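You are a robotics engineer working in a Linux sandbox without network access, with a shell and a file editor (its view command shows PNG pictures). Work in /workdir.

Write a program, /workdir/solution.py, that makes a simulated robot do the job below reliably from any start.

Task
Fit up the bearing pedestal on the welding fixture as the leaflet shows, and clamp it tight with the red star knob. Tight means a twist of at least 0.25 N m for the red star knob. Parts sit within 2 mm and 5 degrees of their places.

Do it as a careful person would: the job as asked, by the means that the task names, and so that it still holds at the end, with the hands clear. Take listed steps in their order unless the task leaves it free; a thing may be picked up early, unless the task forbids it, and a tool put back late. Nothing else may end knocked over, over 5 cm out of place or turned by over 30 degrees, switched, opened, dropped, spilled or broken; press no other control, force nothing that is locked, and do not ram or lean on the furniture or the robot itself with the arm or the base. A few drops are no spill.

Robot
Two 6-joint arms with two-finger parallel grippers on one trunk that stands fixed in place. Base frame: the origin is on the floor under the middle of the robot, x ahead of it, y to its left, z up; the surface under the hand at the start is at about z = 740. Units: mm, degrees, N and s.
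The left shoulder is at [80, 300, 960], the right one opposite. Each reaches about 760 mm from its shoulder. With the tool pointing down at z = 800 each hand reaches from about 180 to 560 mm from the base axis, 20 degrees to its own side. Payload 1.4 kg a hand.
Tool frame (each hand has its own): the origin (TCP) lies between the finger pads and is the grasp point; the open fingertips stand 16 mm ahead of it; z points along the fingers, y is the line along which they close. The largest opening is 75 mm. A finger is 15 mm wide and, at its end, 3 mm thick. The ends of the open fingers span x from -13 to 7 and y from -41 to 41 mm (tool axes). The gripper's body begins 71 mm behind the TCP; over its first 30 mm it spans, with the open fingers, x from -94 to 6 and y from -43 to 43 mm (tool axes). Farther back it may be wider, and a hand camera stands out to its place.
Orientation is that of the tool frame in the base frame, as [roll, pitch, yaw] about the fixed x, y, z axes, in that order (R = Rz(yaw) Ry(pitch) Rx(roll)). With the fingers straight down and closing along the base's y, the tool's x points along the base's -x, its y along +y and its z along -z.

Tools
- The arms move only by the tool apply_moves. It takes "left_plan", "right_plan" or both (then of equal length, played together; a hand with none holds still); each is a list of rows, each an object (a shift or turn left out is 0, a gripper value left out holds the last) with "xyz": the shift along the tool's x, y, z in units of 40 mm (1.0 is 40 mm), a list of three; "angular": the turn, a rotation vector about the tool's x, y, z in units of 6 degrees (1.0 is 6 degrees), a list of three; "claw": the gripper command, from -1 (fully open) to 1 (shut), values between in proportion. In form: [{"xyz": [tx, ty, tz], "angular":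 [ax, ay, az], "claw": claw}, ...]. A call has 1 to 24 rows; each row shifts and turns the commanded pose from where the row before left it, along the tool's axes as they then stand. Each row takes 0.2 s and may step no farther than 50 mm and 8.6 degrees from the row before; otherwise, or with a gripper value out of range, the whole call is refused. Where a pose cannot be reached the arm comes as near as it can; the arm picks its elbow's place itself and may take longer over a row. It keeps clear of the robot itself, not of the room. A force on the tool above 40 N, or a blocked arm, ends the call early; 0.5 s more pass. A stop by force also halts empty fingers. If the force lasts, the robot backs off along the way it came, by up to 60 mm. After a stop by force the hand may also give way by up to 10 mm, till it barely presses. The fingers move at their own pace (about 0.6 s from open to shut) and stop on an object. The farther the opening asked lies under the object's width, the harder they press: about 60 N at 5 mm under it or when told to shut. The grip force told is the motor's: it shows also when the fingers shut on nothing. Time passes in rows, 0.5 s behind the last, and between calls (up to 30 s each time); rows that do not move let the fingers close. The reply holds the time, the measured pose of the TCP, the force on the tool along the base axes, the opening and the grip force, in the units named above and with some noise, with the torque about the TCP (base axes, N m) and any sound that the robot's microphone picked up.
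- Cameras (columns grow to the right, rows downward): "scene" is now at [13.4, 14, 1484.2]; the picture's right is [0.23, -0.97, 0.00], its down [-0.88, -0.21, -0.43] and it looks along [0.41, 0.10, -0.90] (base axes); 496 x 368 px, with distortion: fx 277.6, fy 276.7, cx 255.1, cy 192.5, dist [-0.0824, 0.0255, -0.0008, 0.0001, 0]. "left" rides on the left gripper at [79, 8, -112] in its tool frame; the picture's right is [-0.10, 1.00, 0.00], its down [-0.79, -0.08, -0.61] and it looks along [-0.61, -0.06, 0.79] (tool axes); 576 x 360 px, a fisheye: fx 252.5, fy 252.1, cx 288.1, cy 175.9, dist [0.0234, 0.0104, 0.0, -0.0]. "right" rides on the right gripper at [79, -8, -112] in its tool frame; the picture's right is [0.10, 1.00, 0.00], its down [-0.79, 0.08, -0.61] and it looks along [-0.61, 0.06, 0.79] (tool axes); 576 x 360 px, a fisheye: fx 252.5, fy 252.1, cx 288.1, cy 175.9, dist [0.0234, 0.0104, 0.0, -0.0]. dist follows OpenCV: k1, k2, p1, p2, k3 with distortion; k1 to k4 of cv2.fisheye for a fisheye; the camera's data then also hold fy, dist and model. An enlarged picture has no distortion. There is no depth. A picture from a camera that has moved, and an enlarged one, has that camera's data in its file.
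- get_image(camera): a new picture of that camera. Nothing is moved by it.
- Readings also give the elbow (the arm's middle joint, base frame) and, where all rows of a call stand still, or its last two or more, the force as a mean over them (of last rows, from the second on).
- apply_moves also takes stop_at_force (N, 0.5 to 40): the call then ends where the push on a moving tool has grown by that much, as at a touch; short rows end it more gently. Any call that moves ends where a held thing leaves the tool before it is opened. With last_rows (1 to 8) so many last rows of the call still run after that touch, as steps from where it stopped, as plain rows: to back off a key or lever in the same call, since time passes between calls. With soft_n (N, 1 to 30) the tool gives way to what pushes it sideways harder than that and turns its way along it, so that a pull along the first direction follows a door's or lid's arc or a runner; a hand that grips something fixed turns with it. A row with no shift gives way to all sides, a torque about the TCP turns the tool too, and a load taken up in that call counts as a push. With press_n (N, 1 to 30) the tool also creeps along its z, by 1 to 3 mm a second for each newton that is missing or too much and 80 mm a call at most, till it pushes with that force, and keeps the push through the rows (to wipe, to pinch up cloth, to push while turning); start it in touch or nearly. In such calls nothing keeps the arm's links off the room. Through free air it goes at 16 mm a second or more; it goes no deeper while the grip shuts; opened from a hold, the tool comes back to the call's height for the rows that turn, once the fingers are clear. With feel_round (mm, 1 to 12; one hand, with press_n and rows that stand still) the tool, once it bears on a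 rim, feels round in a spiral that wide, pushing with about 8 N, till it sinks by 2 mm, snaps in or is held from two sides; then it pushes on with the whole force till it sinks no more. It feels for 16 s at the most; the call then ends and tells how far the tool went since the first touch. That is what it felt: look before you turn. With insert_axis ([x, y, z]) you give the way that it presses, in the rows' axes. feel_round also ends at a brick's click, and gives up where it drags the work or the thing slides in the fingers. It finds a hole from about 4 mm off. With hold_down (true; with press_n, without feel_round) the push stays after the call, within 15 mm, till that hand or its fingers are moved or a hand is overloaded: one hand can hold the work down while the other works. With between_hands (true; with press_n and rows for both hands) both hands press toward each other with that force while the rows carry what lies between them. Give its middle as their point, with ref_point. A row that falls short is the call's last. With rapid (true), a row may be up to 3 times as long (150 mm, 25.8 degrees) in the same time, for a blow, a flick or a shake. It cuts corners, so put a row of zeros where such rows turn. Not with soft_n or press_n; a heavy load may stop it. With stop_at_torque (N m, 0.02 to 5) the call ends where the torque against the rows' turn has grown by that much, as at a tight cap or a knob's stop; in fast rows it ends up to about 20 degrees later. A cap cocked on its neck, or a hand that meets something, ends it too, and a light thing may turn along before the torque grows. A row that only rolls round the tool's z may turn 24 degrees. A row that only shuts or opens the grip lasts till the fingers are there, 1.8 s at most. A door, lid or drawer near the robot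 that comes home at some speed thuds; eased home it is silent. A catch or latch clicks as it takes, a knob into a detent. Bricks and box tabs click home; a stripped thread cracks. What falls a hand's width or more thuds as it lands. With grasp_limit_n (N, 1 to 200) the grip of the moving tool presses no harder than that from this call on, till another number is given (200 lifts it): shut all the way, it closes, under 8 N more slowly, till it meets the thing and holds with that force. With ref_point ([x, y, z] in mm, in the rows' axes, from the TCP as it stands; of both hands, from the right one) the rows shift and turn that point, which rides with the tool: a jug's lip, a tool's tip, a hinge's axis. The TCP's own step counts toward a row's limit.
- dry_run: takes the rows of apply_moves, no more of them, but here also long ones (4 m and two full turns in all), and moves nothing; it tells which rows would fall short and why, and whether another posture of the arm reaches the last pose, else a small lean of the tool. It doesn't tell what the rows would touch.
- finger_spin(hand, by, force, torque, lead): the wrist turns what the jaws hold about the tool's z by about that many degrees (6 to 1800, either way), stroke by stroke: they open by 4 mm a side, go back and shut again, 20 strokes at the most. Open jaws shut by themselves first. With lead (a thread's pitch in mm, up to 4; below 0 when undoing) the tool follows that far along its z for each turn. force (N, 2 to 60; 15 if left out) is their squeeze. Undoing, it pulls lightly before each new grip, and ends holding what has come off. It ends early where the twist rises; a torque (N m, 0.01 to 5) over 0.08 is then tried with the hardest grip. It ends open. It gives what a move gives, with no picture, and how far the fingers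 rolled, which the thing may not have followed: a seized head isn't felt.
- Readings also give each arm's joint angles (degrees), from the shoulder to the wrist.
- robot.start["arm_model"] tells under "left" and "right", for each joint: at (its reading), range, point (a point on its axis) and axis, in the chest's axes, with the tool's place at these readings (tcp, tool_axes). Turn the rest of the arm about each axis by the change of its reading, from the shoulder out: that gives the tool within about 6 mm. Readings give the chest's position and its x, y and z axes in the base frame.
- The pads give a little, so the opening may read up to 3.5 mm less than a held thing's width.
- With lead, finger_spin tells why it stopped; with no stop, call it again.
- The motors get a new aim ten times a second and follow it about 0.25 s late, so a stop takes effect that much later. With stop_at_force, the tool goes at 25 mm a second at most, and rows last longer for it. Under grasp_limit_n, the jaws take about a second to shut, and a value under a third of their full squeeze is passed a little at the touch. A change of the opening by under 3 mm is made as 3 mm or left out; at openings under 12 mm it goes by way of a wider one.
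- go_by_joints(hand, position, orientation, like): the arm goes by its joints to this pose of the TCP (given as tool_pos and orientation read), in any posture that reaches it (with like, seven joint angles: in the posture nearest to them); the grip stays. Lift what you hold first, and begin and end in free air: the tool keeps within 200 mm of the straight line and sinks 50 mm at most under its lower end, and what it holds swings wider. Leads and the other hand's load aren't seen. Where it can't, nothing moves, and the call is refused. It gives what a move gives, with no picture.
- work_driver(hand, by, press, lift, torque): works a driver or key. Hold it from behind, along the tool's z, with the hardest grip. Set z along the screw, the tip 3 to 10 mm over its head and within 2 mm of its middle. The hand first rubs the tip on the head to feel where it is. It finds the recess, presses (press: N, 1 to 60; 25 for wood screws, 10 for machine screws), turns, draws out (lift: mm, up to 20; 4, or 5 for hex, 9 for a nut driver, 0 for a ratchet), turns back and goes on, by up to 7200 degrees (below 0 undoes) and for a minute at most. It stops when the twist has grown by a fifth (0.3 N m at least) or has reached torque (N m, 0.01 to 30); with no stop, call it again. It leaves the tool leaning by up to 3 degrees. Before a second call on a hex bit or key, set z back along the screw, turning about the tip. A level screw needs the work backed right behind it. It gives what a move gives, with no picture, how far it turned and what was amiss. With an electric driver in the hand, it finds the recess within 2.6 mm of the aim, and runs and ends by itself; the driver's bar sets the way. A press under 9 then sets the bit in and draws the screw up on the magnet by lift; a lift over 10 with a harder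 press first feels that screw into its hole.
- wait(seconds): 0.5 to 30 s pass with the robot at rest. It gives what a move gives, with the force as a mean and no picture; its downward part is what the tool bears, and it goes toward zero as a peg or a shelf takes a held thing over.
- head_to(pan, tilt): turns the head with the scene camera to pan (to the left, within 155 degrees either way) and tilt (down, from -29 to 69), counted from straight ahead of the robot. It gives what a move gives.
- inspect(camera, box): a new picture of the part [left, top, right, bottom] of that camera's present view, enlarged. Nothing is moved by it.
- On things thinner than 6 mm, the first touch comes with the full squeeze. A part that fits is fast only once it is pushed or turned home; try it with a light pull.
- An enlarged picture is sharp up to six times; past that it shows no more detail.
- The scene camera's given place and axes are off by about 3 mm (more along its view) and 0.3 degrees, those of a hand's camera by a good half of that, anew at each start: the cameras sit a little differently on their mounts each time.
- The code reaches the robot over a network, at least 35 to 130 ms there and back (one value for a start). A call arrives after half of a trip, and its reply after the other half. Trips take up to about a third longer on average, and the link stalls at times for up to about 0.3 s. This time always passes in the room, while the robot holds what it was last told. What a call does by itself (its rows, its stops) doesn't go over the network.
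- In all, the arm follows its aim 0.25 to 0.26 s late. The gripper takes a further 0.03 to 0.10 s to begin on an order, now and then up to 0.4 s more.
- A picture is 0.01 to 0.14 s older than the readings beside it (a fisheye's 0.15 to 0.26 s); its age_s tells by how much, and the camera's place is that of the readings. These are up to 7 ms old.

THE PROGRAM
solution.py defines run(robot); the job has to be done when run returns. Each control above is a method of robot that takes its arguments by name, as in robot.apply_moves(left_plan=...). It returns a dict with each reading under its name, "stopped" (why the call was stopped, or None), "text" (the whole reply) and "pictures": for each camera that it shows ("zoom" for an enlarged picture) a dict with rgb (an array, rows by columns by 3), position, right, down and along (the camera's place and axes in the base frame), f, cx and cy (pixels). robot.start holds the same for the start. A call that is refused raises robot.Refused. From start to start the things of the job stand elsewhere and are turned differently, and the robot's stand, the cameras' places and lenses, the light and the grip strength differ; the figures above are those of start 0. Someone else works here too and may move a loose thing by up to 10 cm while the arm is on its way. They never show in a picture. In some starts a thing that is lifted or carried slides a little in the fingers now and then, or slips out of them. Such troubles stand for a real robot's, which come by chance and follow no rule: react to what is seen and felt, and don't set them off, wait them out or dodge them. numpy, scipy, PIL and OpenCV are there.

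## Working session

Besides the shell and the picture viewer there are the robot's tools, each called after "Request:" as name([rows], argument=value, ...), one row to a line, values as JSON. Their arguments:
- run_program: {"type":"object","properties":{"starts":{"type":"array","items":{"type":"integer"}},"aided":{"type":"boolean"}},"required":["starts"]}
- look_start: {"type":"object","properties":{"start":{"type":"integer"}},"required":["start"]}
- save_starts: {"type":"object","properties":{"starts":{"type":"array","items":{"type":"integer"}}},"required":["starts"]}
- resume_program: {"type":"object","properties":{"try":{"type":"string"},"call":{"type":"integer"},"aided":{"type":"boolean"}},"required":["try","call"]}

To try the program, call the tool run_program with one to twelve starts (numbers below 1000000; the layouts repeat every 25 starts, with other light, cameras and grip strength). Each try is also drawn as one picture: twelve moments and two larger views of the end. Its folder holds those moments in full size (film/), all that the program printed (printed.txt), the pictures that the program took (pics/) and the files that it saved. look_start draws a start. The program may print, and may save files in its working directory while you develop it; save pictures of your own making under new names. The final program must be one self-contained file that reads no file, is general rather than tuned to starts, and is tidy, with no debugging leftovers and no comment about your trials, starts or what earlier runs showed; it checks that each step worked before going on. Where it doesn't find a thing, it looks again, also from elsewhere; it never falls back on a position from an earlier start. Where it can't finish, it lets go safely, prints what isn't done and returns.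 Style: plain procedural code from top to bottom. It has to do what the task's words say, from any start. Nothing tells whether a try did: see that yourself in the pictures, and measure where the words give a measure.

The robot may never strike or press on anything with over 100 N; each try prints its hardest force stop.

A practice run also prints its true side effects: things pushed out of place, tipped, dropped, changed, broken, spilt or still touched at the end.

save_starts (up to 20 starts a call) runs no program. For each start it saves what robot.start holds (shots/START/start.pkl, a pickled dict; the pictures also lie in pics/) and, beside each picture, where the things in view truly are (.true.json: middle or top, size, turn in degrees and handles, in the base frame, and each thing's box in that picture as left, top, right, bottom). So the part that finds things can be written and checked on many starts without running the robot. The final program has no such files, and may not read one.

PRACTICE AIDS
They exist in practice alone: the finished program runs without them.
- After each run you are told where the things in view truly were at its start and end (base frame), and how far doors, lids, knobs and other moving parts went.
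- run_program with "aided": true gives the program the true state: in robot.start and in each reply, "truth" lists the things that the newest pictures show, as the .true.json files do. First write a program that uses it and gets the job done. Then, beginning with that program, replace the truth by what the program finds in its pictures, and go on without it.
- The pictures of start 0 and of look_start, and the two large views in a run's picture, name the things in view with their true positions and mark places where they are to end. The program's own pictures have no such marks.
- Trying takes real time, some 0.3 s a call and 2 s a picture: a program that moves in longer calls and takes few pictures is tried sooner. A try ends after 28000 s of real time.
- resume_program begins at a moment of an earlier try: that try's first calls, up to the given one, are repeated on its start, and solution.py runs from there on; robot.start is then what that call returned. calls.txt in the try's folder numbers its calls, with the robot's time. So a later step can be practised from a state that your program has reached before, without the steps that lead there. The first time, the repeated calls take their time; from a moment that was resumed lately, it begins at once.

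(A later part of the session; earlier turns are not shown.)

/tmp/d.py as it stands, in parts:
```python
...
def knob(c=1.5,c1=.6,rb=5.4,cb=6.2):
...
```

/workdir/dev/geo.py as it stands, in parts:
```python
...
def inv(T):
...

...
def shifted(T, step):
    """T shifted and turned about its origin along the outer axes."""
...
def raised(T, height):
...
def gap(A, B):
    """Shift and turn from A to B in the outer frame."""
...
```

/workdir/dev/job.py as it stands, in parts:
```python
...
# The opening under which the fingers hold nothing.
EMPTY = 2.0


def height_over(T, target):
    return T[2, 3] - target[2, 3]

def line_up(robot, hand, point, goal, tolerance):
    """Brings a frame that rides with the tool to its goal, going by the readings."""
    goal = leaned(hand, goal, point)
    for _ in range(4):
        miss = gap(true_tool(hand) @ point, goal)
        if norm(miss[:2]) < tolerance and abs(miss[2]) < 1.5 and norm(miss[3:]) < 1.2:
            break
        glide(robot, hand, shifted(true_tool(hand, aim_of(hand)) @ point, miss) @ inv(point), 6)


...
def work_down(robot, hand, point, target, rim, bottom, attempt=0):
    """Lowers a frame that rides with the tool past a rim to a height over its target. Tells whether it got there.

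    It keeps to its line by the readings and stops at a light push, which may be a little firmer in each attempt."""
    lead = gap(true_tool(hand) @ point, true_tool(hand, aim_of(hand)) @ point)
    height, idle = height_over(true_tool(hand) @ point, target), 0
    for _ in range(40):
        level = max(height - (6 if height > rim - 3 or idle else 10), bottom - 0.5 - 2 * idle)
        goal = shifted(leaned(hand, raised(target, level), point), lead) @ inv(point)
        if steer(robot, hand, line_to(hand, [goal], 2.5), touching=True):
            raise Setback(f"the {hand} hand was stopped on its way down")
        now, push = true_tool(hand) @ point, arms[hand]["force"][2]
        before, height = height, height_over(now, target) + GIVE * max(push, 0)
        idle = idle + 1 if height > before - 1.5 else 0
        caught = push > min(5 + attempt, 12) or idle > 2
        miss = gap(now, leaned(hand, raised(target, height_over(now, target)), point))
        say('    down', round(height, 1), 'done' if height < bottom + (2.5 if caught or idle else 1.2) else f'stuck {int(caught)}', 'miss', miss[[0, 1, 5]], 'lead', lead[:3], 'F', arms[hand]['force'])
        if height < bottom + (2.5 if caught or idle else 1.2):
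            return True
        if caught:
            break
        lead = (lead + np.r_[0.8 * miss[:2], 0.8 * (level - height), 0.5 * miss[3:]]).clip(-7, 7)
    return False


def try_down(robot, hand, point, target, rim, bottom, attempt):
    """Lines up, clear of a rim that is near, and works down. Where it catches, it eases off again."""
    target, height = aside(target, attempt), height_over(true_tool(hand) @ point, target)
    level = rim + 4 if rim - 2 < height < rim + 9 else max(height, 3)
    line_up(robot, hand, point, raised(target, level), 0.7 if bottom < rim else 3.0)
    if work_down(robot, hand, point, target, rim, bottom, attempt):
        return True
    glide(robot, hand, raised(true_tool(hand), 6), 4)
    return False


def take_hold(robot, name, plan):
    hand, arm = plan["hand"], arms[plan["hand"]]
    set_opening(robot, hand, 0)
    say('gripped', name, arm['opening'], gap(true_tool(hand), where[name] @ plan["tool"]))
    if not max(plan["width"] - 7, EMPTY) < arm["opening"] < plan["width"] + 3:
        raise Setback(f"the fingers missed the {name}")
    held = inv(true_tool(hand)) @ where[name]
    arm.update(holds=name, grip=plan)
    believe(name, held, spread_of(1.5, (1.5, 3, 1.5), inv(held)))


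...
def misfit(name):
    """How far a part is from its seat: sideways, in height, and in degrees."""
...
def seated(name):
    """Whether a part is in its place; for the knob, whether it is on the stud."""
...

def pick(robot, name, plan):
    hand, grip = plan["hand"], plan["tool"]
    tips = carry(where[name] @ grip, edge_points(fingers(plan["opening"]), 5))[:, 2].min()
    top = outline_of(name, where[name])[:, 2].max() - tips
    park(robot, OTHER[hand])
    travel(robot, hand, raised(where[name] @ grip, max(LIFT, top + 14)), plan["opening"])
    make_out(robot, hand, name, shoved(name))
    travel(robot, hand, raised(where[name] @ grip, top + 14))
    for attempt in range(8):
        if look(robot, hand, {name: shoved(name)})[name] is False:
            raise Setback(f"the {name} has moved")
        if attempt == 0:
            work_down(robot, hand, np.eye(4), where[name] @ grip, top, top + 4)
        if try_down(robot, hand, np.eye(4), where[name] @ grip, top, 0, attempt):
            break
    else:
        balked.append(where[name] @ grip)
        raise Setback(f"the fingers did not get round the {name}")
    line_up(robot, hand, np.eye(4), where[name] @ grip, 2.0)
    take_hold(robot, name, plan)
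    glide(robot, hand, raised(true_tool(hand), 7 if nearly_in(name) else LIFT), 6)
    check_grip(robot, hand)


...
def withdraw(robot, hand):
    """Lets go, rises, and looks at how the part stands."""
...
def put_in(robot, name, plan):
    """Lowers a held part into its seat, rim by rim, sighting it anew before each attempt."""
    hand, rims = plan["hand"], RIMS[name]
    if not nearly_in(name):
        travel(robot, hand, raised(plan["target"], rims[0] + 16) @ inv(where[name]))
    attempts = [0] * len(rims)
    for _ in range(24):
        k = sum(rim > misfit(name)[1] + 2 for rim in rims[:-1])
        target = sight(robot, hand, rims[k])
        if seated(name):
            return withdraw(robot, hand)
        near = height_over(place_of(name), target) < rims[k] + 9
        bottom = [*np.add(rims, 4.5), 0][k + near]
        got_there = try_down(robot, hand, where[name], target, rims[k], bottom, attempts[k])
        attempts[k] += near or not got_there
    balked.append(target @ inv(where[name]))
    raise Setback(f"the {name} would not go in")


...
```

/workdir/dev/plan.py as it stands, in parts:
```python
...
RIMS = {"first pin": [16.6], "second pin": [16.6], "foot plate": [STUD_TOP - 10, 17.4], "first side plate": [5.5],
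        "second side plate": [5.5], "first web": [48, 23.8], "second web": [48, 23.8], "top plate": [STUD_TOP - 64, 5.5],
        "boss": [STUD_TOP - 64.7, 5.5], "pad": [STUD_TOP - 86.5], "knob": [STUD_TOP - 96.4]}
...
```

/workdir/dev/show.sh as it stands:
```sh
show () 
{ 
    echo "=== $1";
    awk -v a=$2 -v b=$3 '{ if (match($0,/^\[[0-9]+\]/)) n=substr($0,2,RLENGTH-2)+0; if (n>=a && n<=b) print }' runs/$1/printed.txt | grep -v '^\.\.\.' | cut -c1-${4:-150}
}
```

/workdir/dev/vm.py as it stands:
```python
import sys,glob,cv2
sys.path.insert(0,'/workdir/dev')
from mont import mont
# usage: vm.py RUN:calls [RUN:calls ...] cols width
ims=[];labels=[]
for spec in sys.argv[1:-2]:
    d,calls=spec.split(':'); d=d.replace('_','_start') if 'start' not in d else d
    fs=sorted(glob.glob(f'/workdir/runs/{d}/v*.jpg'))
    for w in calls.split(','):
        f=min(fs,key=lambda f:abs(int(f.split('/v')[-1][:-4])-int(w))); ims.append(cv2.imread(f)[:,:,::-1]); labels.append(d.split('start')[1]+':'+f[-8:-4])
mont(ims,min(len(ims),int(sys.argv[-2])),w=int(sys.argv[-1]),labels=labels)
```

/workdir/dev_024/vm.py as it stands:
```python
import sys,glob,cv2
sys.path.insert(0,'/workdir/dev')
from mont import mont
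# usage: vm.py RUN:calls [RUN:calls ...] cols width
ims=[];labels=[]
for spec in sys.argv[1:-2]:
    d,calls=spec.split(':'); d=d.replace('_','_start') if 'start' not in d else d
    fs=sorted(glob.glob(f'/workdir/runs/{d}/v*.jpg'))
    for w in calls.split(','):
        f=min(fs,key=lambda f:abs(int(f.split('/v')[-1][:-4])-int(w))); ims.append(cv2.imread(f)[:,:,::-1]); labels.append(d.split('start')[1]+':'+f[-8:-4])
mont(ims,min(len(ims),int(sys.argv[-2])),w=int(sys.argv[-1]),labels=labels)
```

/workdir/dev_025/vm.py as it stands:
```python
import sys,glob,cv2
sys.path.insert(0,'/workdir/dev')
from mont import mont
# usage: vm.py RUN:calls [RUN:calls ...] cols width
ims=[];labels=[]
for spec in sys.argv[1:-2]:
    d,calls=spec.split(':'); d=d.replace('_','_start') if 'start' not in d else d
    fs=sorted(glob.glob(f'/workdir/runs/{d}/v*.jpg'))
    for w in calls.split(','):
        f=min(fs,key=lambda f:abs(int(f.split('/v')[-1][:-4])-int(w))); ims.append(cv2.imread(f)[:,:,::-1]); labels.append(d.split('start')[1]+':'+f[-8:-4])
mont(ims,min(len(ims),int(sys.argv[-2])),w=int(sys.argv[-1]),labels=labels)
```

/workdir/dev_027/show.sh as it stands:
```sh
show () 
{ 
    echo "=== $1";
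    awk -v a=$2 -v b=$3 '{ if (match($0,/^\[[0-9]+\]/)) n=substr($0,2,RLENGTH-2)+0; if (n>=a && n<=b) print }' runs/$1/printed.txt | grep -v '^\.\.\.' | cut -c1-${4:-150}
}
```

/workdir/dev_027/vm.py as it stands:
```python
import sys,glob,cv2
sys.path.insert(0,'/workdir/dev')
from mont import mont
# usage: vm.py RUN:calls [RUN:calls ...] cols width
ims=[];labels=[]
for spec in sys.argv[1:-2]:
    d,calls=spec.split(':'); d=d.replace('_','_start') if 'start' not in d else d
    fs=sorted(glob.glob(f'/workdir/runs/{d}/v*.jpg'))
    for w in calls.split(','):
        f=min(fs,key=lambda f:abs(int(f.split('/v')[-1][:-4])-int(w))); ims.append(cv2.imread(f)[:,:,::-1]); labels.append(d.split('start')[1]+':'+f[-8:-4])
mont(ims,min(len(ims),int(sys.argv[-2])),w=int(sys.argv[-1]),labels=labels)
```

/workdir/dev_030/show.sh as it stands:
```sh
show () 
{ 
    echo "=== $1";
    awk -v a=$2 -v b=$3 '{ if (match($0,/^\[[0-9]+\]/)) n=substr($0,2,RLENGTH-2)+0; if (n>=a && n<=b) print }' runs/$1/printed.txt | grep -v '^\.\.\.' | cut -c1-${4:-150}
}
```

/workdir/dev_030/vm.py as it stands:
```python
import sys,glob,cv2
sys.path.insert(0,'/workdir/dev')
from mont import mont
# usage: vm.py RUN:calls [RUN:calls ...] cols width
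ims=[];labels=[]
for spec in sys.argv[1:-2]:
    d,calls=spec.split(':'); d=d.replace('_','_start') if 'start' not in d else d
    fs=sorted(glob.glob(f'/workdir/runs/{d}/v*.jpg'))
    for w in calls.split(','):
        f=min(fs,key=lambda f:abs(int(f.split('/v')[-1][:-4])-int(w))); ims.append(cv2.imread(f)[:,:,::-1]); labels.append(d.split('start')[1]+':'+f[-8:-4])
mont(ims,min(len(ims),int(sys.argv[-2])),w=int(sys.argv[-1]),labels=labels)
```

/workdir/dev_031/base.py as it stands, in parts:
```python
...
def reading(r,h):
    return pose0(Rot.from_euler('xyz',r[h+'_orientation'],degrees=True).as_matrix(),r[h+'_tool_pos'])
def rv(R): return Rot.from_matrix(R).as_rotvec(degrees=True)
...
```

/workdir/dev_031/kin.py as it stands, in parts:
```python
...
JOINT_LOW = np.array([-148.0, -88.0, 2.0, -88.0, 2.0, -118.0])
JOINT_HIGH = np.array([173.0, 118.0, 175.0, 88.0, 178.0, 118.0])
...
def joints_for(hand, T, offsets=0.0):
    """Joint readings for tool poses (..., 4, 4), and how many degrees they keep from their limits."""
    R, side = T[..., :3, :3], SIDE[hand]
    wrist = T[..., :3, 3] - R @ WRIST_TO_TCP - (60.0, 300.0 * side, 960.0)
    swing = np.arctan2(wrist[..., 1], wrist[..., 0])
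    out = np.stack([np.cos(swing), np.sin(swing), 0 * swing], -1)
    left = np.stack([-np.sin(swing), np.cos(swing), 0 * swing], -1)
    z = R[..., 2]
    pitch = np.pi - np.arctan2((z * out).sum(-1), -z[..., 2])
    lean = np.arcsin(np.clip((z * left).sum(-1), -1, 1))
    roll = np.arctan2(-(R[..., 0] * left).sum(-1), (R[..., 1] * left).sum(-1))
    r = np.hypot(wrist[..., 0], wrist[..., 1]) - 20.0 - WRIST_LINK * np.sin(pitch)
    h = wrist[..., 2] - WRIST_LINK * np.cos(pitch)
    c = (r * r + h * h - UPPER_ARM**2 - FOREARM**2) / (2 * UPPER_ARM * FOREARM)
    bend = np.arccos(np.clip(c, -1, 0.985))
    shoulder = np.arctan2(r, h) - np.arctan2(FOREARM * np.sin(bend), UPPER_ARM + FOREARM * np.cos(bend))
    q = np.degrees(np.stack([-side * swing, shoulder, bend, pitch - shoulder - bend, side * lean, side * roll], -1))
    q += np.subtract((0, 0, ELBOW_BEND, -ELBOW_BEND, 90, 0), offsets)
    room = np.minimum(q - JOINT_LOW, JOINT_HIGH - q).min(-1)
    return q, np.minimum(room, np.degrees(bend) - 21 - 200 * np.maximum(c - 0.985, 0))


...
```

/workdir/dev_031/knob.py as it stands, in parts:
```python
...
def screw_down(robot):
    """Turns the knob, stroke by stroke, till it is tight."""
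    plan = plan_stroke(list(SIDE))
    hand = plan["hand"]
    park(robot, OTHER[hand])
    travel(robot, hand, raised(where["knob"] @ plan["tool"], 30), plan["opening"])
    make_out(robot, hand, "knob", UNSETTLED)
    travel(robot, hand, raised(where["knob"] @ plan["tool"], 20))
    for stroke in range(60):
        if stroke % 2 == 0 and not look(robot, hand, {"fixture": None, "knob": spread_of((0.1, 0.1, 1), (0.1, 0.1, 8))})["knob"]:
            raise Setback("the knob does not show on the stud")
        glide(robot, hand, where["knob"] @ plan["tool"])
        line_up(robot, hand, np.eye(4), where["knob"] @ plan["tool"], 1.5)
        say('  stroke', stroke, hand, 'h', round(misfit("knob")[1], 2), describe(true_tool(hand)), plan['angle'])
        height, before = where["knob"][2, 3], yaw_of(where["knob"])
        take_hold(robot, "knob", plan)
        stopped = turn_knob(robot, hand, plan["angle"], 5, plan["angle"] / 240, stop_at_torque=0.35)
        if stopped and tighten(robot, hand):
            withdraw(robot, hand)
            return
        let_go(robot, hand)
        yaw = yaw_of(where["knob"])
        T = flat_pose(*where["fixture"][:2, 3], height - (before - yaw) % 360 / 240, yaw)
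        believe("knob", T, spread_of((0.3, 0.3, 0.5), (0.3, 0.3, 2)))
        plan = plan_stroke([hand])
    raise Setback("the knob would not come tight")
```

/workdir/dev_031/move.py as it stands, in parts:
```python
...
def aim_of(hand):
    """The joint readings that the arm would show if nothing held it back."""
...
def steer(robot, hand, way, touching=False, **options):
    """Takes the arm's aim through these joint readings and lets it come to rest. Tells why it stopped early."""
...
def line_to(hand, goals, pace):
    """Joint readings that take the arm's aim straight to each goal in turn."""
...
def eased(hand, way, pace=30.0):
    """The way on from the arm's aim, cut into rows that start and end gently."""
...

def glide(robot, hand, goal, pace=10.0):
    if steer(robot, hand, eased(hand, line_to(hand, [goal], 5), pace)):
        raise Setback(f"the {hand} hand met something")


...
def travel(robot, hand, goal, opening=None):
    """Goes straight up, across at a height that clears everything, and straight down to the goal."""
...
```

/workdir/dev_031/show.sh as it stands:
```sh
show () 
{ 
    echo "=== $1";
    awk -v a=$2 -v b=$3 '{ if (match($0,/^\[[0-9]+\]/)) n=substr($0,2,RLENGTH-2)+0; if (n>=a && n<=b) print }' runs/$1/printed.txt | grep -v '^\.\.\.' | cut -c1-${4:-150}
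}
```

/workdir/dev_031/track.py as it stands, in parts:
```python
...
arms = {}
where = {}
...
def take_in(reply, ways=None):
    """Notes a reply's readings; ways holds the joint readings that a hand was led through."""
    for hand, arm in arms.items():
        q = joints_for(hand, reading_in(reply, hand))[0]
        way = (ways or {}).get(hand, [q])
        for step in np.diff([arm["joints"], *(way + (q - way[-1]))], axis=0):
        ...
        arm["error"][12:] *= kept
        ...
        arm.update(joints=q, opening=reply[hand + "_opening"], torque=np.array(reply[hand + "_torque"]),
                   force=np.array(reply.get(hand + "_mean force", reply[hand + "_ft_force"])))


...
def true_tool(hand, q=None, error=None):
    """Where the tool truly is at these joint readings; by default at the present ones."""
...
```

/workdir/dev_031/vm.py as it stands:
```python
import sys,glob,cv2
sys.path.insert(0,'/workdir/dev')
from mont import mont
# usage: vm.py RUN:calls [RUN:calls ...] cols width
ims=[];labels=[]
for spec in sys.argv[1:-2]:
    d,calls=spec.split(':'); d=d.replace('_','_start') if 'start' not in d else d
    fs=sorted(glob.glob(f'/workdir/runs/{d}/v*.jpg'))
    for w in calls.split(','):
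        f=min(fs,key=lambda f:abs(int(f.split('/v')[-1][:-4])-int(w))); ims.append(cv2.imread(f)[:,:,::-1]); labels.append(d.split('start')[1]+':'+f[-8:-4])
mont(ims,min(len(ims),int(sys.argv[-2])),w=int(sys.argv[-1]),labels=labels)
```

```bash
cd /workdir; source dev/show.sh; show 032_start6 60 120 140 | grep -v 'see .* \(fixture\|rack\)'; cat > dev/tr.py <<'P'
# usage: tr.py RUN_start a b : the moves between those calls
import pickle,sys
tr=pickle.load(open(f'/workdir/runs/{sys.argv[1].replace("_","_start")}/trace.pkl','rb'))
for n,k,kw,r in tr:
    if int(sys.argv[2])<=n<=int(sys.argv[3]):
        for h in ('left','right'):
            pl=kw.get(h+'_plan')
            if pl:
                q=r[h+'_joint angles']
                print(n,h[0],len(pl),*r[h+'_tool_pos'],'q',*[round(x) for x in q[:2]+q[3:]],'F',*[round(x) for x in r[h+'_ft_force']],'T',*[round(x,1) for x in r[h+'_torque']],'o',r[h+'_opening'],'SHORT' if 'out of reach' in r['text'] else '')
P
python3 dev/tr.py 032_6 80 135
```

```text
=== 032_start6
[61]   see left first pin 0.7 [ 1.17 -0.54  0.44 -1.08 -0.13  0.  ] 
[66]   see left first pin 0.75 [ 0.39 -0.2  -0.13 -0.07 -0.41 -0.  ] 
[66]   over first pin 16.6 [  4.18  -1.88 -13.04  -0.1   -0.53  -0.06]
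[68]     down 24.3 stuck 0 miss [ 0.41  0.48 -0.06] lead [ 0.43  1.09 -0.45] F [-4.94  2.78  1.22]
[69]     down 18.9 done miss [0.01 0.28 0.3 ] lead [ 0.75  1.48 -1.04] F [ 0.78 -0.82  1.11]
[71]   see left first pin 0.71 [-0.06  0.1   0.01  0.21  0.2  -0.  ] 
[71]   over first pin 16.6 [-0.13  0.05 -1.61 -0.35 -0.13  0.26]
[76]     down 24.6 stuck 0 miss [-1.55  1.05  0.09] lead [ 0.08  0.59 -0.46] F [-6.39  3.03  0.48]
[77]     down 17.0 stuck 0 miss [ 4.03 -1.75  0.12] lead [-1.15  1.43 -1.96] F [ 3.76 -1.88  1.89]
[78]     down 11.4 stuck 0 miss [-0.48  0.9   0.04] lead [ 2.07  0.03 -0.64] F [-9.36  5.22  0.16]
[79]     down 7.1 stuck 1 miss [-0.08  1.6   0.08] lead [ 1.68  0.75 -0.97] F [-2.12  2.03  7.23]
[82]   see left first pin 0.75 [ 0.12  0.29  0.08  0.38 -0.28  0.  ] UP
[82]   over first pin 16.6 [-0.56  1.27  9.02  0.3  -0.19 -0.05]
[87]     down 5.5 stuck 0 miss [-0.59  0.82 -0.15] lead [-0.06  0.62 -0.69] F [-6.03  3.4   2.6 ]
[88]     down 4.6 stuck 1 miss [-0.05  1.92  0.72] lead [-0.53  1.28 -4.18] F [-11.12   6.63   6.46]
[91]   see left first pin 0.75 [ 0.22 -0.09 -0.04 -0.24 -0.61  0.  ] 
[91]   over first pin 16.6 [-1.31  1.32 10.19  0.33  0.46  1.01]
[96]     down 6.9 stuck 1 miss [ 0.31  0.02 -0.27] lead [-0.51 -1.25  0.44] F [-0.8   5.33 10.39]
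[99]   see left first pin 0.71 [ 0.32  0.05  0.02 -0.1  -0.85  0.  ] UP
[99]   over first pin 16.6 [-1.41  1.2   8.57  0.49  1.01 -0.17]
[104]     down 7.1 stuck 1 miss [0.26 0.72 0.24] lead [1.12 1.44 0.45] F [-8.93  5.43  8.89]
[107]   see left first pin 0.7 [ 0.29 -0.23 -0.15 -0.36 -0.65  0.  ] 
[107]   over first pin 16.6 [-1.55  0.98  7.43  0.87  0.6  -0.14]
[112]     down 8.9 stuck 1 miss [0.3  2.27 0.72] lead [ 0.2  -0.12  0.5 ] F [-5.34  3.68 11.07]
[115]   see left first pin 0.73 [ 1.16 -0.56  0.12 -1.73 -3.16  0.  ] UP
[115]   over first pin 16.6 [-1.    1.34  6.45  2.87  2.27  0.95]
[120]     down 10.8 stuck 1 miss [ 5.88 -3.34  1.1 ] lead [-0.62 -1.49  0.48] F [-10.51  17.01  27.5 ]
80 l 8 567.5 -6.3 799.4 q 29 63 53 32 78 -17 F 5 -2 -2 T -0.0 -0.1 -0.0 o 22.6 
83 l 3 567.3 -6.1 799.1 q 29 63 54 31 78 -17 F 11 -6 -2 T 0.0 0.0 0.0 o 22.6 
84 l 3 567.5 -5.6 799.9 q 29 63 54 31 78 -17 F 12 -6 -3 T -0.0 0.1 0.0 o 22.6 
85 l 3 567.3 -5.8 801.5 q 29 63 54 32 78 -17 F -3 1 -3 T -0.1 -0.1 -0.0 o 22.6 
86 l 4 567.1 -5.8 801.4 q 29 63 53 32 78 -17 F -8 5 -1 T -0.1 -0.1 0.0 o 22.6 
87 l 7 567.0 -5.3 795.5 q 29 63 54 31 78 -17 F -10 6 3 T -0.4 -0.3 -0.0 o 22.6 
88 l 5 566.8 -6.1 794.2 q 29 64 54 31 78 -18 F -11 6 6 T -0.5 -0.4 -0.1 o 22.6 
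89 l 9 566.9 -6.7 798.4 q 29 64 52 33 78 -18 F -4 2 -2 T -0.1 -0.1 -0.0 o 22.6 
92 l 3 567.0 -6.0 801.1 q 29 64 51 34 78 -18 F -10 4 -2 T -0.1 -0.1 -0.1 o 22.6 
93 l 4 566.9 -5.9 799.9 q 29 64 52 33 78 -17 F 4 -2 2 T -0.0 0.0 -0.1 o 22.6 
94 l 4 566.3 -6.6 798.5 q 29 64 52 33 79 -17 F -3 1 4 T -0.5 -0.4 -0.2 o 22.6 
95 l 3 565.9 -7.0 798.0 q 29 64 52 33 79 -17 F -5 4 2 T -0.7 -0.5 -0.2 o 22.6 
96 l 5 565.2 -7.1 796.5 q 29 64 52 33 79 -17 F 0 5 10 T -1.0 -0.4 -0.2 o 22.6 
97 l 8 566.4 -6.7 799.5 q 29 64 52 33 79 -17 F 0 2 0 T -0.6 -0.3 -0.1 o 22.6 
100 l 4 566.5 -6.2 802.4 q 29 64 50 35 79 -17 F -9 4 -1 T -0.1 -0.1 -0.0 o 22.6 
101 l 4 566.8 -5.9 801.0 q 29 66 47 38 78 -18 F -10 6 3 T -0.7 -0.5 -0.1 o 22.6 
102 l 4 567.1 -5.3 798.8 q 29 65 49 36 78 -17 F 7 -2 4 T -0.4 -0.3 -0.1 o 22.6 
103 l 3 567.3 -4.9 798.6 q 29 64 50 35 78 -17 F 8 -4 4 T -0.4 -0.2 -0.2 o 22.6 
104 l 6 567.5 -3.6 796.5 q 29 65 50 35 78 -17 F -9 5 9 T -0.7 -0.6 -0.2 o 22.6 
105 l 8 567.2 -4.3 800.4 q 29 65 49 36 78 -17 F -7 2 -2 T -0.2 -0.2 -0.1 o 22.6 
108 l 4 567.2 -4.3 803.2 q 29 65 48 37 79 -17 F -7 4 -1 T -0.1 -0.1 -0.0 o 22.6 
109 l 4 565.9 -5.7 802.5 q 29 66 47 38 79 -17 F -5 2 2 T -0.5 -0.2 -0.1 o 22.6 
110 l 4 565.7 -5.6 800.4 q 29 65 48 37 79 -17 F 8 -3 6 T -0.4 -0.2 -0.1 o 22.6 
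111 l 3 565.7 -5.0 799.8 q 29 65 49 36 79 -17 F 7 -3 5 T -0.4 -0.2 -0.1 o 22.6 
112 l 6 565.8 -4.5 797.8 q 29 66 48 37 78 -18 F -6 5 11 T -0.7 -0.5 -0.2 o 22.6 
113 l 9 565.3 -5.0 801.0 q 29 66 47 39 78 -18 F -3 2 -2 T -0.4 -0.2 -0.1 o 22.6 
116 l 7 562.2 -2.1 803.7 q 29 71 35 49 80 -19 F -9 7 5 T -1.0 -0.8 -0.4 o 22.6 
117 l 6 561.4 -2.9 801.8 q 30 68 41 45 80 -17 F -7 8 10 T -1.1 -0.6 -0.4 o 22.6 
118 l 5 561.7 -2.9 801.1 q 30 68 42 44 81 -17 F -13 13 11 T -1.8 -1.1 -0.4 o 22.6 
119 l 5 561.4 -3.3 801.0 q 30 69 39 46 80 -18 F -1 8 17 T -1.1 -0.5 -0.3 o 22.6 
120 l 7 561.1 -3.7 798.2 q 30 70 37 48 80 -18 F -7 14 28 T -1.8 -0.9 -0.6 o 22.6 
121 l 9 561.6 -3.3 801.2 q 30 68 41 44 80 -17 F -1 5 13 T -1.2 -0.5 -0.2 o 22.6 
124 l 4 558.4 -3.2 803.3 q 31 68 40 46 83 -16 F -10 20 11 T -3.1 -0.6 -0.3 o 22.6 
125 l 4 560.9 1.4 805.9 q 32 67 41 45 88 -17 F -1 12 19 T -2.5 -0.5 -0.3 o 22.6 
126 l 5 560.7 0.7 805.0 q 31 68 40 46 87 -18 F -4 15 22 T -2.7 -0.7 -0.3 o 22.6 
127 l 5 560.6 -0.5 803.8 q 31 68 39 46 86 -18 F -10 20 24 T -3.0 -1.0 -0.4 o 22.6 
128 l 7 559.3 0.4 797.5 q 31 68 41 46 86 -18 F -5 16 27 T -1.9 -0.6 -0.3 o 22.6 
129 l 7 560.0 -1.1 803.7 q 31 68 40 46 86 -18 F -1 14 24 T -2.1 -0.4 -0.2 o 22.6 
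134 l 5 556.6 4.0 809.8 q 33 68 40 48 94 -15 F -2 19 24 T -3.2 -0.6 -0.3 o 22.6 
135 l 6 559.8 8.0 814.1 q 33 67 40 48 95 -15 F 0 5 7 T -1.0 -0.1 -0.1 o 22.6 
```

```bash
cd /workdir; python3 dev/vm.py 032_6:76,92,108,123,400,442,462,472 4 400
```

```text
(no output)
```

View /tmp/a.png

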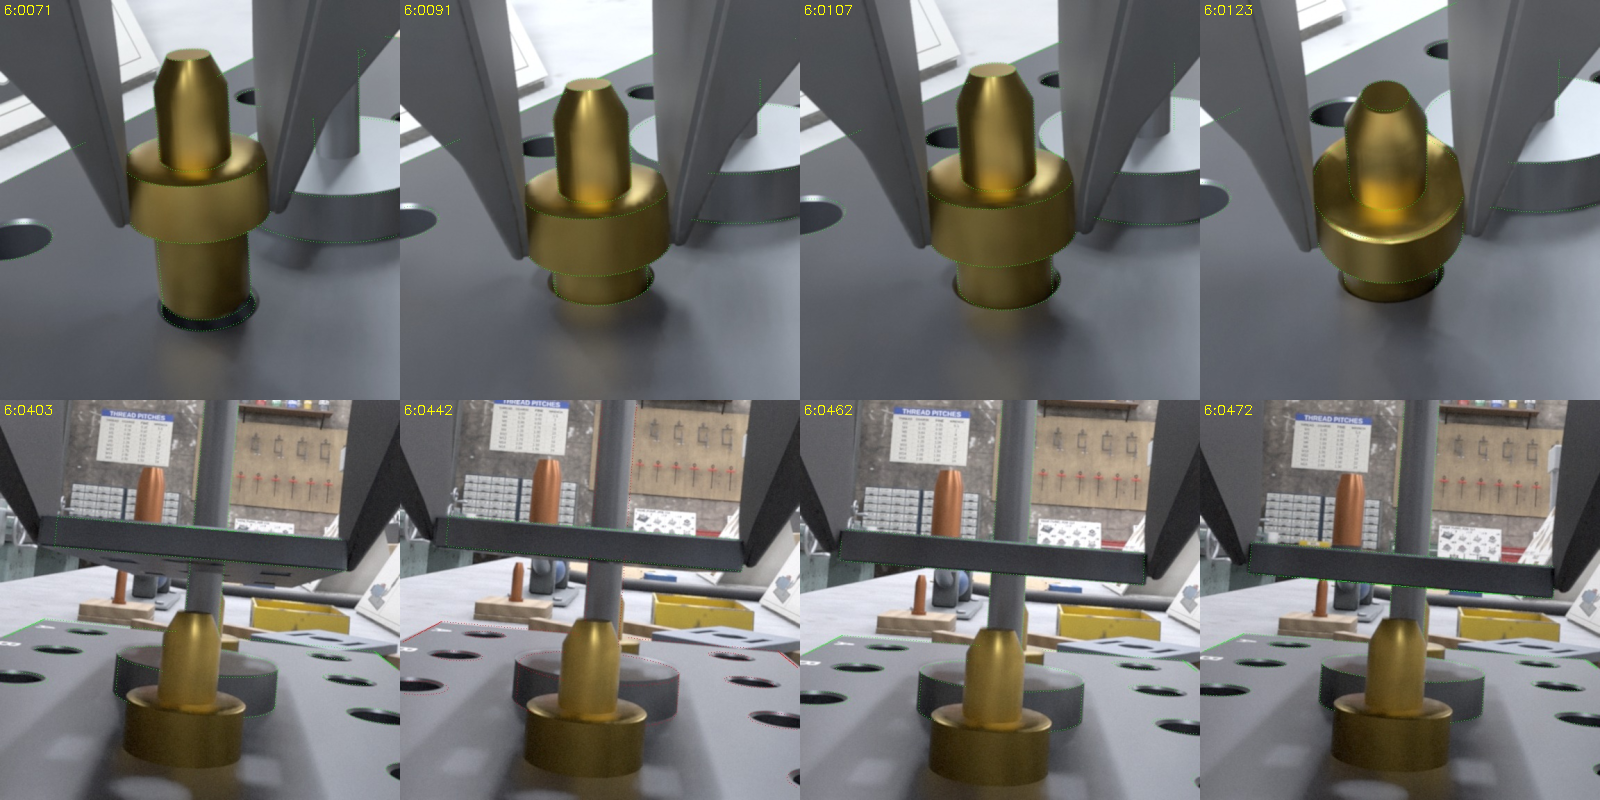

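```bash
cd /workdir; source dev/show.sh; show 032_start6 296 440 140 | grep -v 'see .* \(fixture\|rack\)' | cut -c1-120 | awk 'NR<=48'; python3 dev/tr.py 032_6 300 400 | awk 'NR%3==0'
```

```text
=== 032_start6
[297]   see right foot plate 0.73 [ 1.67 -0.55 -6.25 -0.28 -7.56  0.72] UP
[302]   see right foot plate 0.76 [-9.51 -0.51  0.75 -0.06  0.12  0.56] UP
[302]   over foot plate 96.8 [  1.16 -10.02 -18.93   0.38   0.38  -0.84]
[307]     down 118.6 stuck 0 miss [-1.86 -0.34  0.07] lead [ 0.56 -1.01  0.02] F [-10.34  -0.01  -2.14]
[308]     down 114.9 stuck 0 miss [ 0.15 -2.55 -0.04] lead [-0.93 -1.28 -4.15] F [10.25 -0.76  1.36]
[309]     down 114.9 stuck 0 miss [ 0.02 -2.41 -0.01] lead [-0.81 -3.33 -5.98] F [-5.97  0.06 -0.13]
[310]     down 114.3 stuck 0 miss [-0.4  -1.53 -0.01] lead [-0.8  -5.26 -7.  ] F [-9.91  1.15 -0.93]
[311]     down 114.6 stuck 1 miss [-0.38 -1.55 -0.07] lead [-1.12 -6.48 -7.  ] F [-8.7   2.26 -1.23]
[314]   see right foot plate 0.77 [-2.15  1.29  0.58  0.14  0.22 -1.16] UP
[314]   over foot plate 96.8 [ -2.24  -1.55 -20.2   -0.03   0.16   1.38]
[319]     down 114.7 stuck 0 miss [ 0.49 -2.16 -0.46] lead [ 0.25 -0.7  -0.44] F [ 9.31 -0.53  2.2 ]
[320]     down 111.1 stuck 0 miss [ 0.82 -1.79 -0.23] lead [ 0.65 -2.43 -1.23] F [ 3.64 -0.31  1.19]
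[321]     down 108.2 stuck 0 miss [ 0.52 -0.79 -0.08] lead [ 1.31 -3.87 -3.21] F [-6.08  0.83 -0.53]
[322]     down 106.5 stuck 0 miss [ 0.02 -0.08 -0.02] lead [ 1.72 -4.5  -5.65] F [-1.65  0.96  3.73]
[323]     down 101.3 done miss [ 0.31  0.01 -0.02] lead [ 1.74 -4.56 -7.  ] F [ 4.03 -0.32  2.86]
[325]   see right foot plate 0.67 [ 2.36 -1.01  7.65  0.08  2.48  0.24] UP
[325]   over foot plate 96.8 [  0.9    2.78 -12.17  -2.85   0.23  -0.17]
[330]     down 103.4 done miss [ 1.61 -1.13 -0.09] lead [-0.54  1.42  0.68] F [ 6.94 -0.99  1.55]
[332]   see right foot plate 0.79 [  4.55   1.07 -10.25   0.    -3.24  -0.37] UP
[332]   over foot plate 96.8 [ 0.74  4.21  4.54  3.17 -0.47  0.34]
[337]     down 88.9 stuck 0 miss [ 0.51 -2.68 -0.31] lead [ 0.35 -0.84 -0.28] F [ 8.65 -1.78  1.37]
[338]     down 86.0 stuck 0 miss [ 0.85 -3.72 -0.37] lead [ 0.76 -2.98 -4.81] F [-3.66 -0.47  0.99]
[339]     down 83.0 stuck 0 miss [ 0.13 -2.07 -0.13] lead [ 1.44 -5.96 -7.  ] F [-0.8   0.53  1.59]
[340]     down 81.5 stuck 0 miss [ 0.22 -2.15 -0.14] lead [ 1.55 -7.   -7.  ] F [ 4.1  -0.13  3.09]
[341]     down 81.6 stuck 0 miss [-0.52 -0.73 -0.09] lead [ 1.72 -7.   -7.  ] F [-3.59  0.89  1.14]
[342]     down 81.7 stuck 1 miss [-0.56 -0.54 -0.07] lead [ 1.31 -7.   -7.  ] F [-4.86  0.3   0.08]
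[345]   see right foot plate 0.74 [ 0.05 -0.24 -1.5   0.06 -0.47  0.34] 
[345]   over foot plate 17.4 [  0.58   0.56 -66.34   0.75   0.17  -0.31]
[346]     down 83.3 stuck 0 miss [ 1.55 -1.97 -0.46] lead [0.01 0.36 0.7 ] F [ 3.66 -0.48  1.09]
[347]     down 82.8 stuck 0 miss [ 0.87 -3.07 -0.54] lead [ 1.25 -1.22 -3.79] F [-11.47  -0.2    0.37]
[348]     down 81.6 stuck 1 miss [ 1.29 -4.42 -0.57] lead [ 1.94 -3.68 -7.  ] F [ 6.68 -1.4   1.98]
[351]   see right foot plate 0.86 [-0.35 -0.45  2.24 -0.19  0.73  0.37] 
[351]   over foot plate 17.4 [  2.46  -3.25 -64.66  -2.21  -0.37  -0.74]
[354]     down 79.1 stuck 0 miss [ 1.21 -0.36  0.11] lead [-0.47  1.12  0.05] F [ 8.38  0.38 -3.5 ]
[355]     down 77.2 stuck 0 miss [ 0.11 -0.23  0.21] lead [ 0.5   0.83 -2.12] F [ 4.86  0.62 -1.92]
[356]     down 72.8 stuck 0 miss [-0.02 -0.21  0.15] lead [ 0.59  0.65 -5.38] F [ 1.14  1.12 -0.78]
[357]     down 66.8 stuck 0 miss [-0.51 -0.15  0.21] lead [ 0.57  0.48 -6.63] F [ 0.84  1.15 -0.83]
[358]     down 61.4 stuck 0 miss [-0.45 -0.12  0.16] lead [ 0.16  0.36 -6.69] F [-1.04  1.18  0.15]
[359]     down 51.5 stuck 0 miss [0.37 0.03 0.13] lead [-0.2   0.27 -7.  ] F [ 0.44  1.28 -2.74]
[360]     down 47.7 stuck 0 miss [-0.31 -0.12  0.12] lead [ 0.09  0.29 -3.86] F [-0.15  0.79 -0.36]
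[361]     down 41.7 stuck 0 miss [-0.22 -0.08  0.12] lead [-0.15  0.2  -5.63] F [ 0.81  0.53 -0.76]
[362]     down 37.7 stuck 0 miss [-0.23 -0.13  0.18] lead [-0.33  0.13 -5.64] F [-4.27  0.88 -0.54]
[363]     down 30.3 stuck 0 miss [ 0.54 -0.2  -0.24] lead [-0.52  0.03 -7.  ] F [-9.36  0.42 -1.78]
[364]     down 24.8 stuck 0 miss [ 0.06 -0.23 -0.25] lead [-0.09 -0.13 -5.92] F [-10.39   1.04   0.58]
[365]     down 24.5 stuck 0 miss [-0.46 -0.49 -0.26] lead [-0.04 -0.32 -6.3 ] F [-7.5   1.22  3.82]
[366]     down 22.2 done miss [-0.37 -1.74 -0.3 ] lead [-0.41 -0.71 -7.  ] F [2.98 0.27 3.79]
[368]   see right foot plate 0.71 [-0.31 -0.29  0.75  0.03 -0.01  0.31] 
304 r 5 572.5 -124.9 919.1 q 7 52 53 59 34 -78 F 9 0 -4 T -0.2 -0.0 0.0 o 57.8 
307 r 5 574.0 -125.6 918.7 q 7 52 53 58 34 -78 F -11 0 -1 T -0.0 -0.1 0.0 o 57.8 
310 r 3 572.7 -125.1 913.5 q 7 52 54 57 34 -78 F -10 1 0 T 0.1 -0.0 -0.1 o 57.8 
315 r 5 572.5 -128.1 920.5 q 7 54 50 62 35 -80 F -11 0 -4 T -0.1 -0.1 0.0 o 57.8 
318 r 4 573.4 -126.2 917.6 q 7 55 48 64 34 -81 F -11 1 -2 T 0.1 -0.1 0.0 o 57.8 
321 r 5 571.9 -128.3 906.1 q 6 54 53 59 34 -80 F -6 0 0 T 0.1 -0.0 0.0 o 57.8 
326 r 5 572.8 -126.1 902.8 q 8 54 51 60 38 -79 F -1 0 2 T 0.2 -0.0 0.0 o 57.6 
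329 r 4 571.6 -124.5 899.4 q 8 54 52 59 38 -79 F -5 -1 -3 T 0.0 -0.0 0.0 o 57.6 
334 r 4 571.8 -121.1 892.4 q 7 54 55 56 34 -79 F -10 1 -4 T -0.1 -0.1 -0.0 o 57.6 
337 r 7 571.3 -118.2 888.7 q 7 54 56 54 33 -79 F 9 -2 1 T 0.0 0.1 0.1 o 57.6 
340 r 4 571.8 -119.9 881.1 q 7 54 58 52 33 -79 F 4 -1 3 T 0.1 0.1 -0.0 o 57.6 
343 r 9 571.9 -120.8 888.2 q 7 54 56 55 34 -79 F 7 0 -1 T -0.1 -0.0 0.0 o 57.6 
348 r 4 571.8 -118.5 881.0 q 7 55 57 52 32 -79 F 10 0 1 T 0.1 0.0 0.1 o 57.8 
353 r 4 570.6 -119.8 884.6 q 7 54 58 52 34 -78 F 11 0 -3 T -0.1 0.0 0.0 o 57.8 
356 r 5 571.8 -120.2 874.6 q 7 54 60 50 35 -78 F 1 2 0 T -0.1 -0.0 0.0 o 57.8 
359 r 5 571.6 -120.2 853.4 q 7 55 62 47 35 -78 F -6 1 -4 T -0.2 0.0 0.0 o 57.8 
362 r 5 572.0 -119.6 839.3 q 8 56 63 44 35 -78 F -4 1 0 T -0.2 0.1 0.0 o 57.8 
365 r 4 572.8 -119.4 825.8 q 7 58 63 43 34 -78 F -7 0 3 T -0.6 0.1 -0.0 o 57.8 
370 r 4 572.7 -120.2 823.2 q 7 58 65 41 34 -78 F 0 2 2 T -0.8 -0.0 0.2 o 57.8 
373 r 5 571.8 -121.8 821.8 q 7 58 65 41 34 -77 F -10 4 3 T -0.4 0.1 0.3 o 57.8 
378 r 5 571.5 -122.7 826.2 q 7 57 65 41 34 -77 F -10 10 -2 T -0.2 -0.0 0.0 o 57.8 
381 r 4 572.5 -125.4 824.2 q 7 58 65 42 34 -78 F 7 11 3 T -1.0 0.1 0.1 o 57.8 
384 r 3 572.2 -126.2 822.6 q 7 58 64 42 34 -78 F 2 13 7 T -0.8 0.2 -0.0 o 57.8 
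389 r 4 571.6 -125.3 823.7 q 7 58 65 42 34 -78 F 5 12 0 T -0.2 0.1 0.0 o 57.8 
394 r 4 571.5 -126.2 827.9 q 7 57 65 42 34 -78 F 1 15 -9 T -0.0 -0.1 -0.1 o 57.8 
397 r 5 571.2 -128.1 829.2 q 6 57 65 43 34 -79 F 7 18 -4 T 0.1 0.0 -0.1 o 57.8 
400 r 4 570.7 -128.5 825.8 q 6 57 65 43 34 -79 F -7 16 1 T 0.3 -0.0 0.1 o 57.8 
```

```bash
cd /workdir; python3 - <<'P'
p='/workdir/dev/kin.py'; s=open(p).read()
s=s.replace('''    room = np.minimum(q - JOINT_LOW, JOINT_HIGH - q).min(-1)
    return q, np.minimum(room, np.degrees(bend) - 21 - 200 * np.maximum(c - 0.985, 0))
''','''    stretch = np.degrees(bend) - 21 - 200 * np.maximum(c - 0.985, 0)
    # A hand that is rolled sideways meets the forearm before the wrist reaches its end.
    fold = JOINT_HIGH[3] - np.interp(np.abs(q[..., 5]), (50, 65), (0, 10)) - q[..., 3]
    return q, np.min([np.minimum(q - JOINT_LOW, JOINT_HIGH - q).min(-1), stretch, fold], 0)
''')
open(p,'w').write(s)

p='/workdir/dev/move.py'; s=open(p).read()
s=s.replace('''def glide(robot, hand, goal, pace=10.0):
    if steer(robot, hand, eased(hand, line_to(hand, [goal], 5), pace)):''','''def glide(robot, hand, goal, pace=10.0, touching=False):
    if steer(robot, hand, eased(hand, line_to(hand, [goal], 5), pace), touching):''')
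open(p,'w').write(s)

p='/workdir/dev/job.py'; s=open(p).read()
s=s.replace('''EMPTY = 2.0
''','''EMPTY = 2.0
# How far the aim may run ahead of the tool, which keeps the forces light.
LEAD = np.array([7, 7, 7, 3, 3, 3])
''')
s=s.replace('''def line_up(''','''def lead_of(hand, point):
    return gap(true_tool(hand) @ point, true_tool(hand, aim_of(hand)) @ point).clip(-LEAD, LEAD)


def line_up(''')
s=s.replace("glide(robot, hand, shifted(true_tool(hand, aim_of(hand)) @ point, miss) @ inv(point), 6)","glide(robot, hand, shifted(goal, lead_of(hand, point)) @ inv(point), 6, touching=True)")
s=s.replace('''    lead = gap(true_tool(hand) @ point, true_tool(hand, aim_of(hand)) @ point)
    height, idle = height_over(true_tool(hand) @ point, target), 0
''','''    lead, height, idle = lead_of(hand, point), height_over(true_tool(hand) @ point, target), 0
''')
s=s.replace("0.5 * miss[3:]]).clip(-7, 7)","0.5 * miss[3:]]).clip(-LEAD, LEAD)")
s=s.replace('''    glide(robot, hand, raised(true_tool(hand), 6), 4)
    return False
''','''    deep = arms[hand]["holds"] and height_over(true_tool(hand) @ point, target) < rim - 6
    glide(robot, hand, raised(true_tool(hand), 1 if deep else 6), 4, touching=True)
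    return False
''')
s=s.replace('''def pick(''','''def will_settle(name, attempts):
    """Whether a part that binds is so far in that its own weight may take it home, once the fingers let it go."""
    rims = RIMS[name]
    level = rims[-1] - 6 if attempts < 5 else min(rims[0] - 6, rims[-1] + 5)
    return attempts > 0 and (misfit(name) < (4.5, level, 8)).all()


def pick(''')
s=s.replace('''        if seated(name):
            return withdraw(robot, hand)
        near''','''        if seated(name) or will_settle(name, attempts[-1]):
            return withdraw(robot, hand)
        near''')
open(p,'w').write(s)

p='/workdir/dev/knob.py'; s=open(p).read()
s=s.replace('''    travel(robot, hand, raised(where["knob"] @ plan["tool"], 20))
''','''    travel(robot, hand, raised(where["knob"] @ plan["tool"], 20))
    line_up(robot, hand, np.eye(4), raised(where["knob"] @ plan["tool"], 20), 3.0)
''')
open(p,'w').write(s)
P
source dev/show.sh; show 032_start4 56 90 150 | grep -v 'see .* \(fixture\|rack\)'; show 032_start6 835 939 130 | grep -v 'see .* \(fixture\|rack\|.* side\)' | awk 'NR<=45'; cat /tmp/s0.txt /tmp/s1.txt | grep -v '\[\]' | cut -c1-220; cat /tmp/s?.txt | wc -l
```

```text
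=== 032_start4
[56] STOP stopped in row 5 (right hand): the held thing left the tool; the commanded pose is now the measured one
Trying again: the right hand met something.
The first pin has slipped out of the fingers.
[59] CHECKPOINT first pin t 140 real 199
[65] EXAMINE first pin [ 570.76 -225.25  878.75] [(130, np.float64(0.93), 0, [569.0, -225.0, 763.0]), (3, np.float64(0.31), 71, [571.0, -219.0, 752.0]
[67]   see right first pin 0.94 [-0.05  0.07  0.09  0.01 -0.03  0.  ] 
[67] PLAN first pin right (10, 15) (80, 15) 0.8 24 40 True [ 568.77 -224.61  741.35] 0 0
[72]   see right first pin 0.0 [-0.   -0.02  0.01 -0.    0.   -0.  ] 
[77]   see right first pin 0.0 [ 0.  0.  0. -0. -0.  0.] 
[80]   see right first pin 0.0 [0. 0. 0. 0. 0. 0.] 
Trying again: the first pin is not where it was.
[83] CHECKPOINT first pin t 185 real 237
[88] EXAMINE first pin [ 568.58 -224.7   763.23] [(104, np.float64(0.8), 89, [612.0, -159.0, 752.0]), (35, np.float64(0.5), 90, [613.0, -158.0, 752.0]
[90]   see right first pin 0.79 [-0.05  0.22 -0.1   0.4  -0.04  0.  ] 
[90] PLAN first pin right (61, 49) (-130, -40) 5.5 24 38 False [ 623.2  -139.36  751.89] 89 0
=== 032_start6
[835]   see right top plate 0.84 [ -0.65  -0.66  -7.84  -0.42 -11.4    0.03] UP
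[840]   see right top plate 0.87 [-0.64 -0.62 -0.06  0.01 -0.04  0.94] 
[840]   over top plate 42.8 [  1.49   1.3  -15.86   0.66  -0.49  -0.6 ]
[841]     down 45.6 done miss [ 0.72 -0.32 -0.61] lead [-0.75  1.56 -0.3 ] F [11.15  0.42 -2.31]
[843]   see right top plate 0.83 [-0.73 -0.5  -0.02 -0.   -0.01  0.9 ] UP
[843]   over top plate 42.8 [ 1.18 -0.89 -2.41  0.02 -0.21 -1.44]
[848]     down 47.2 stuck 0 miss [-4.   -0.28  0.17] lead [-0.13  0.47  0.19] F [-10.85  -0.72  -2.51]
[849]     down 38.7 stuck 0 miss [2.28 1.04 0.16] lead [-3.33  0.25 -5.17] F [ 4.28  0.6  -0.66]
[850]     down 30.7 stuck 0 miss [-0.42  0.46  0.15] lead [-1.5   1.08 -3.16] F [ 0.15 -0.28  0.45]
[851]     down 21.6 stuck 0 miss [-0.93  0.36  0.18] lead [-1.84  1.45 -4.75] F [-2.42 -0.4   0.06]
[852]     down 10.7 done miss [-0.85  0.43  0.15] lead [-2.59  1.74 -5.43] F [-3.42  0.02  0.3 ]
[854]   see right top plate 0.89 [-0.14 -0.49  0.01  0.   -0.    0.75] UP
[854]   over top plate 5.5 [-0.78  0.25 -5.49  0.51  0.12 -0.69]
[858]     down 8.4 stuck 0 miss [-0.3  -0.41 -0.01] lead [ 0.7  -1.    0.77] F [ 4.38  0.24 -1.54]
[859]     down 5.9 stuck 0 miss [-0.87 -0.85  0.03] lead [ 0.47 -1.34 -2.93] F [ 0.24 -0.16  0.71]
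[860]     down 1.0 done miss [ 1.22 -0.39  0.14] lead [-0.23 -2.01 -5.76] F [-4.58 -0.6   0.5 ]
[862]   see right top plate 0.82 [ 0.12  0.18  0.01 -0.03  0.02 -0.24] 
[862]   over top plate 5.5 [ 0.25  0.27  4.68 -0.26 -0.01  0.6 ]
[866]   see right top plate 0.78 [ 1.64  0.36  4.66  0.19  5.86 -1.58] UP
[866] SEATED? top plate [2.  5.2 6.1] [ 1.99 -0.24  5.2 ]
[866] CHECKPOINT top plate t 1350 real 1310
[866] PLAN top plate right (88, 56) (90, 50) 4.1 58 72 True [564.71 -55.6  844.7 ] 6 0
[871]   see right top plate 0.78 [ 0.97 -0.16 -0.22  0.02  0.15 -0.09] 
[874]   see right top plate 0.81 [ 0.11  0.12  0.45  0.02 -0.01  0.08] 
[875]     down 20.6 done miss [-0.64  1.09  0.01] lead [-0.55  1.11 -0.69] F [4.58 0.33 0.94]
[880]     down 23.4 stuck 0 miss [-0.4  -1.11 -0.32] lead [ 0.09 -0.58 -0.23] F [-8.96 -0.51  0.23]
[881]     down 14.1 stuck 0 miss [ 4.07  0.16 -0.35] lead [-0.23 -1.47 -0.96] F [4.58 0.69 0.73]
[882]     down 11.4 stuck 0 miss [-0.18 -0.9  -0.38] lead [ 3.03 -1.34  1.65] F [-9.14 -1.17  0.3 ]
[883]     down 0.8 done miss [ 0.79 -0.74 -0.31] lead [ 2.88 -2.06 -0.98] F [ 2.58 -0.11  1.55]
[884] gripped top plate 57.8 [ 0.69 -0.77 -0.61 -0.4  -0.16 -0.31]
[887]   see right top plate 0.95 [-1.04 -0.37 -4.72 -0.02 -6.77 -0.56] UP
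[889]   see right top plate 0.9 [-0.03 -0.03  0.02  0.    0.01  0.04] 
[889]   over top plate 5.5 [-0.26  2.96  5.1   0.91 -0.22  3.01]
[893]   see right top plate 0.82 [0.15 0.71 4.47 0.34 7.34 0.79] UP
[893] SEATED? top plate [3.23 4.79 6.41] [ 3.2  -0.41  4.79]
[893] CHECKPOINT top plate t 1383 real 1341
[893] PLAN top plate right (88, 56) (90, 50) 4.2 58 72 True [564.54 -56.82 844.29] 6 0
[897]   see right top plate 0.82 [ 0.01 -0.    0.27  0.03 -0.01  0.02] 
[900]   see right top plate 0.77 [-0.02  0.01  0.34 -0.01  0.04  0.05] 
[901]     down 28.3 stuck 0 miss [ 1.6  -0.44 -0.  ] lead [-0.32  0.59 -0.67] F [ 4.59  0.45 -0.59]
[902]     down 26.6 stuck 0 miss [ 0.11 -0.86 -0.02] lead [ 0.95  0.23 -2.32] F [-1.98 -0.63  2.06]
[903]     down 20.4 done miss [ 0.46 -0.79 -0.04] lead [ 1.04 -0.45 -5.74] F [ 0.24 -0.26  2.11]
[908]     down 14.2 stuck 0 miss [ 2.6   1.51 -0.01] lead [ 0.85 -1.37 -0.11] F [-3.92 -0.8   1.56]
[909]     down 7.7 stuck 0 miss [-0.08  0.9   0.06] lead [ 2.93 -0.16  0.41] F [-7.36 -1.37  1.1 ]
027_start18 fix 1.12 rac 1.08 res 1.01 ph 1.14 th 1.08 tra 0.8 kno 0.89/0.79 pad 1.03/0.45 fp 1.03 sp 0.94/0.39 bos 1.07/0.6 ['pad'] 22
027_start51 fix 1.13 rac 1.06 res 1.03 ph 1.14 th 1.07 tra 1.06 kno 0.93/0.91 pad 1.01/0.32 fp 1.0 sp 0.98/0.44 bos 1.01/0.61 ['boss'] 21
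29
```

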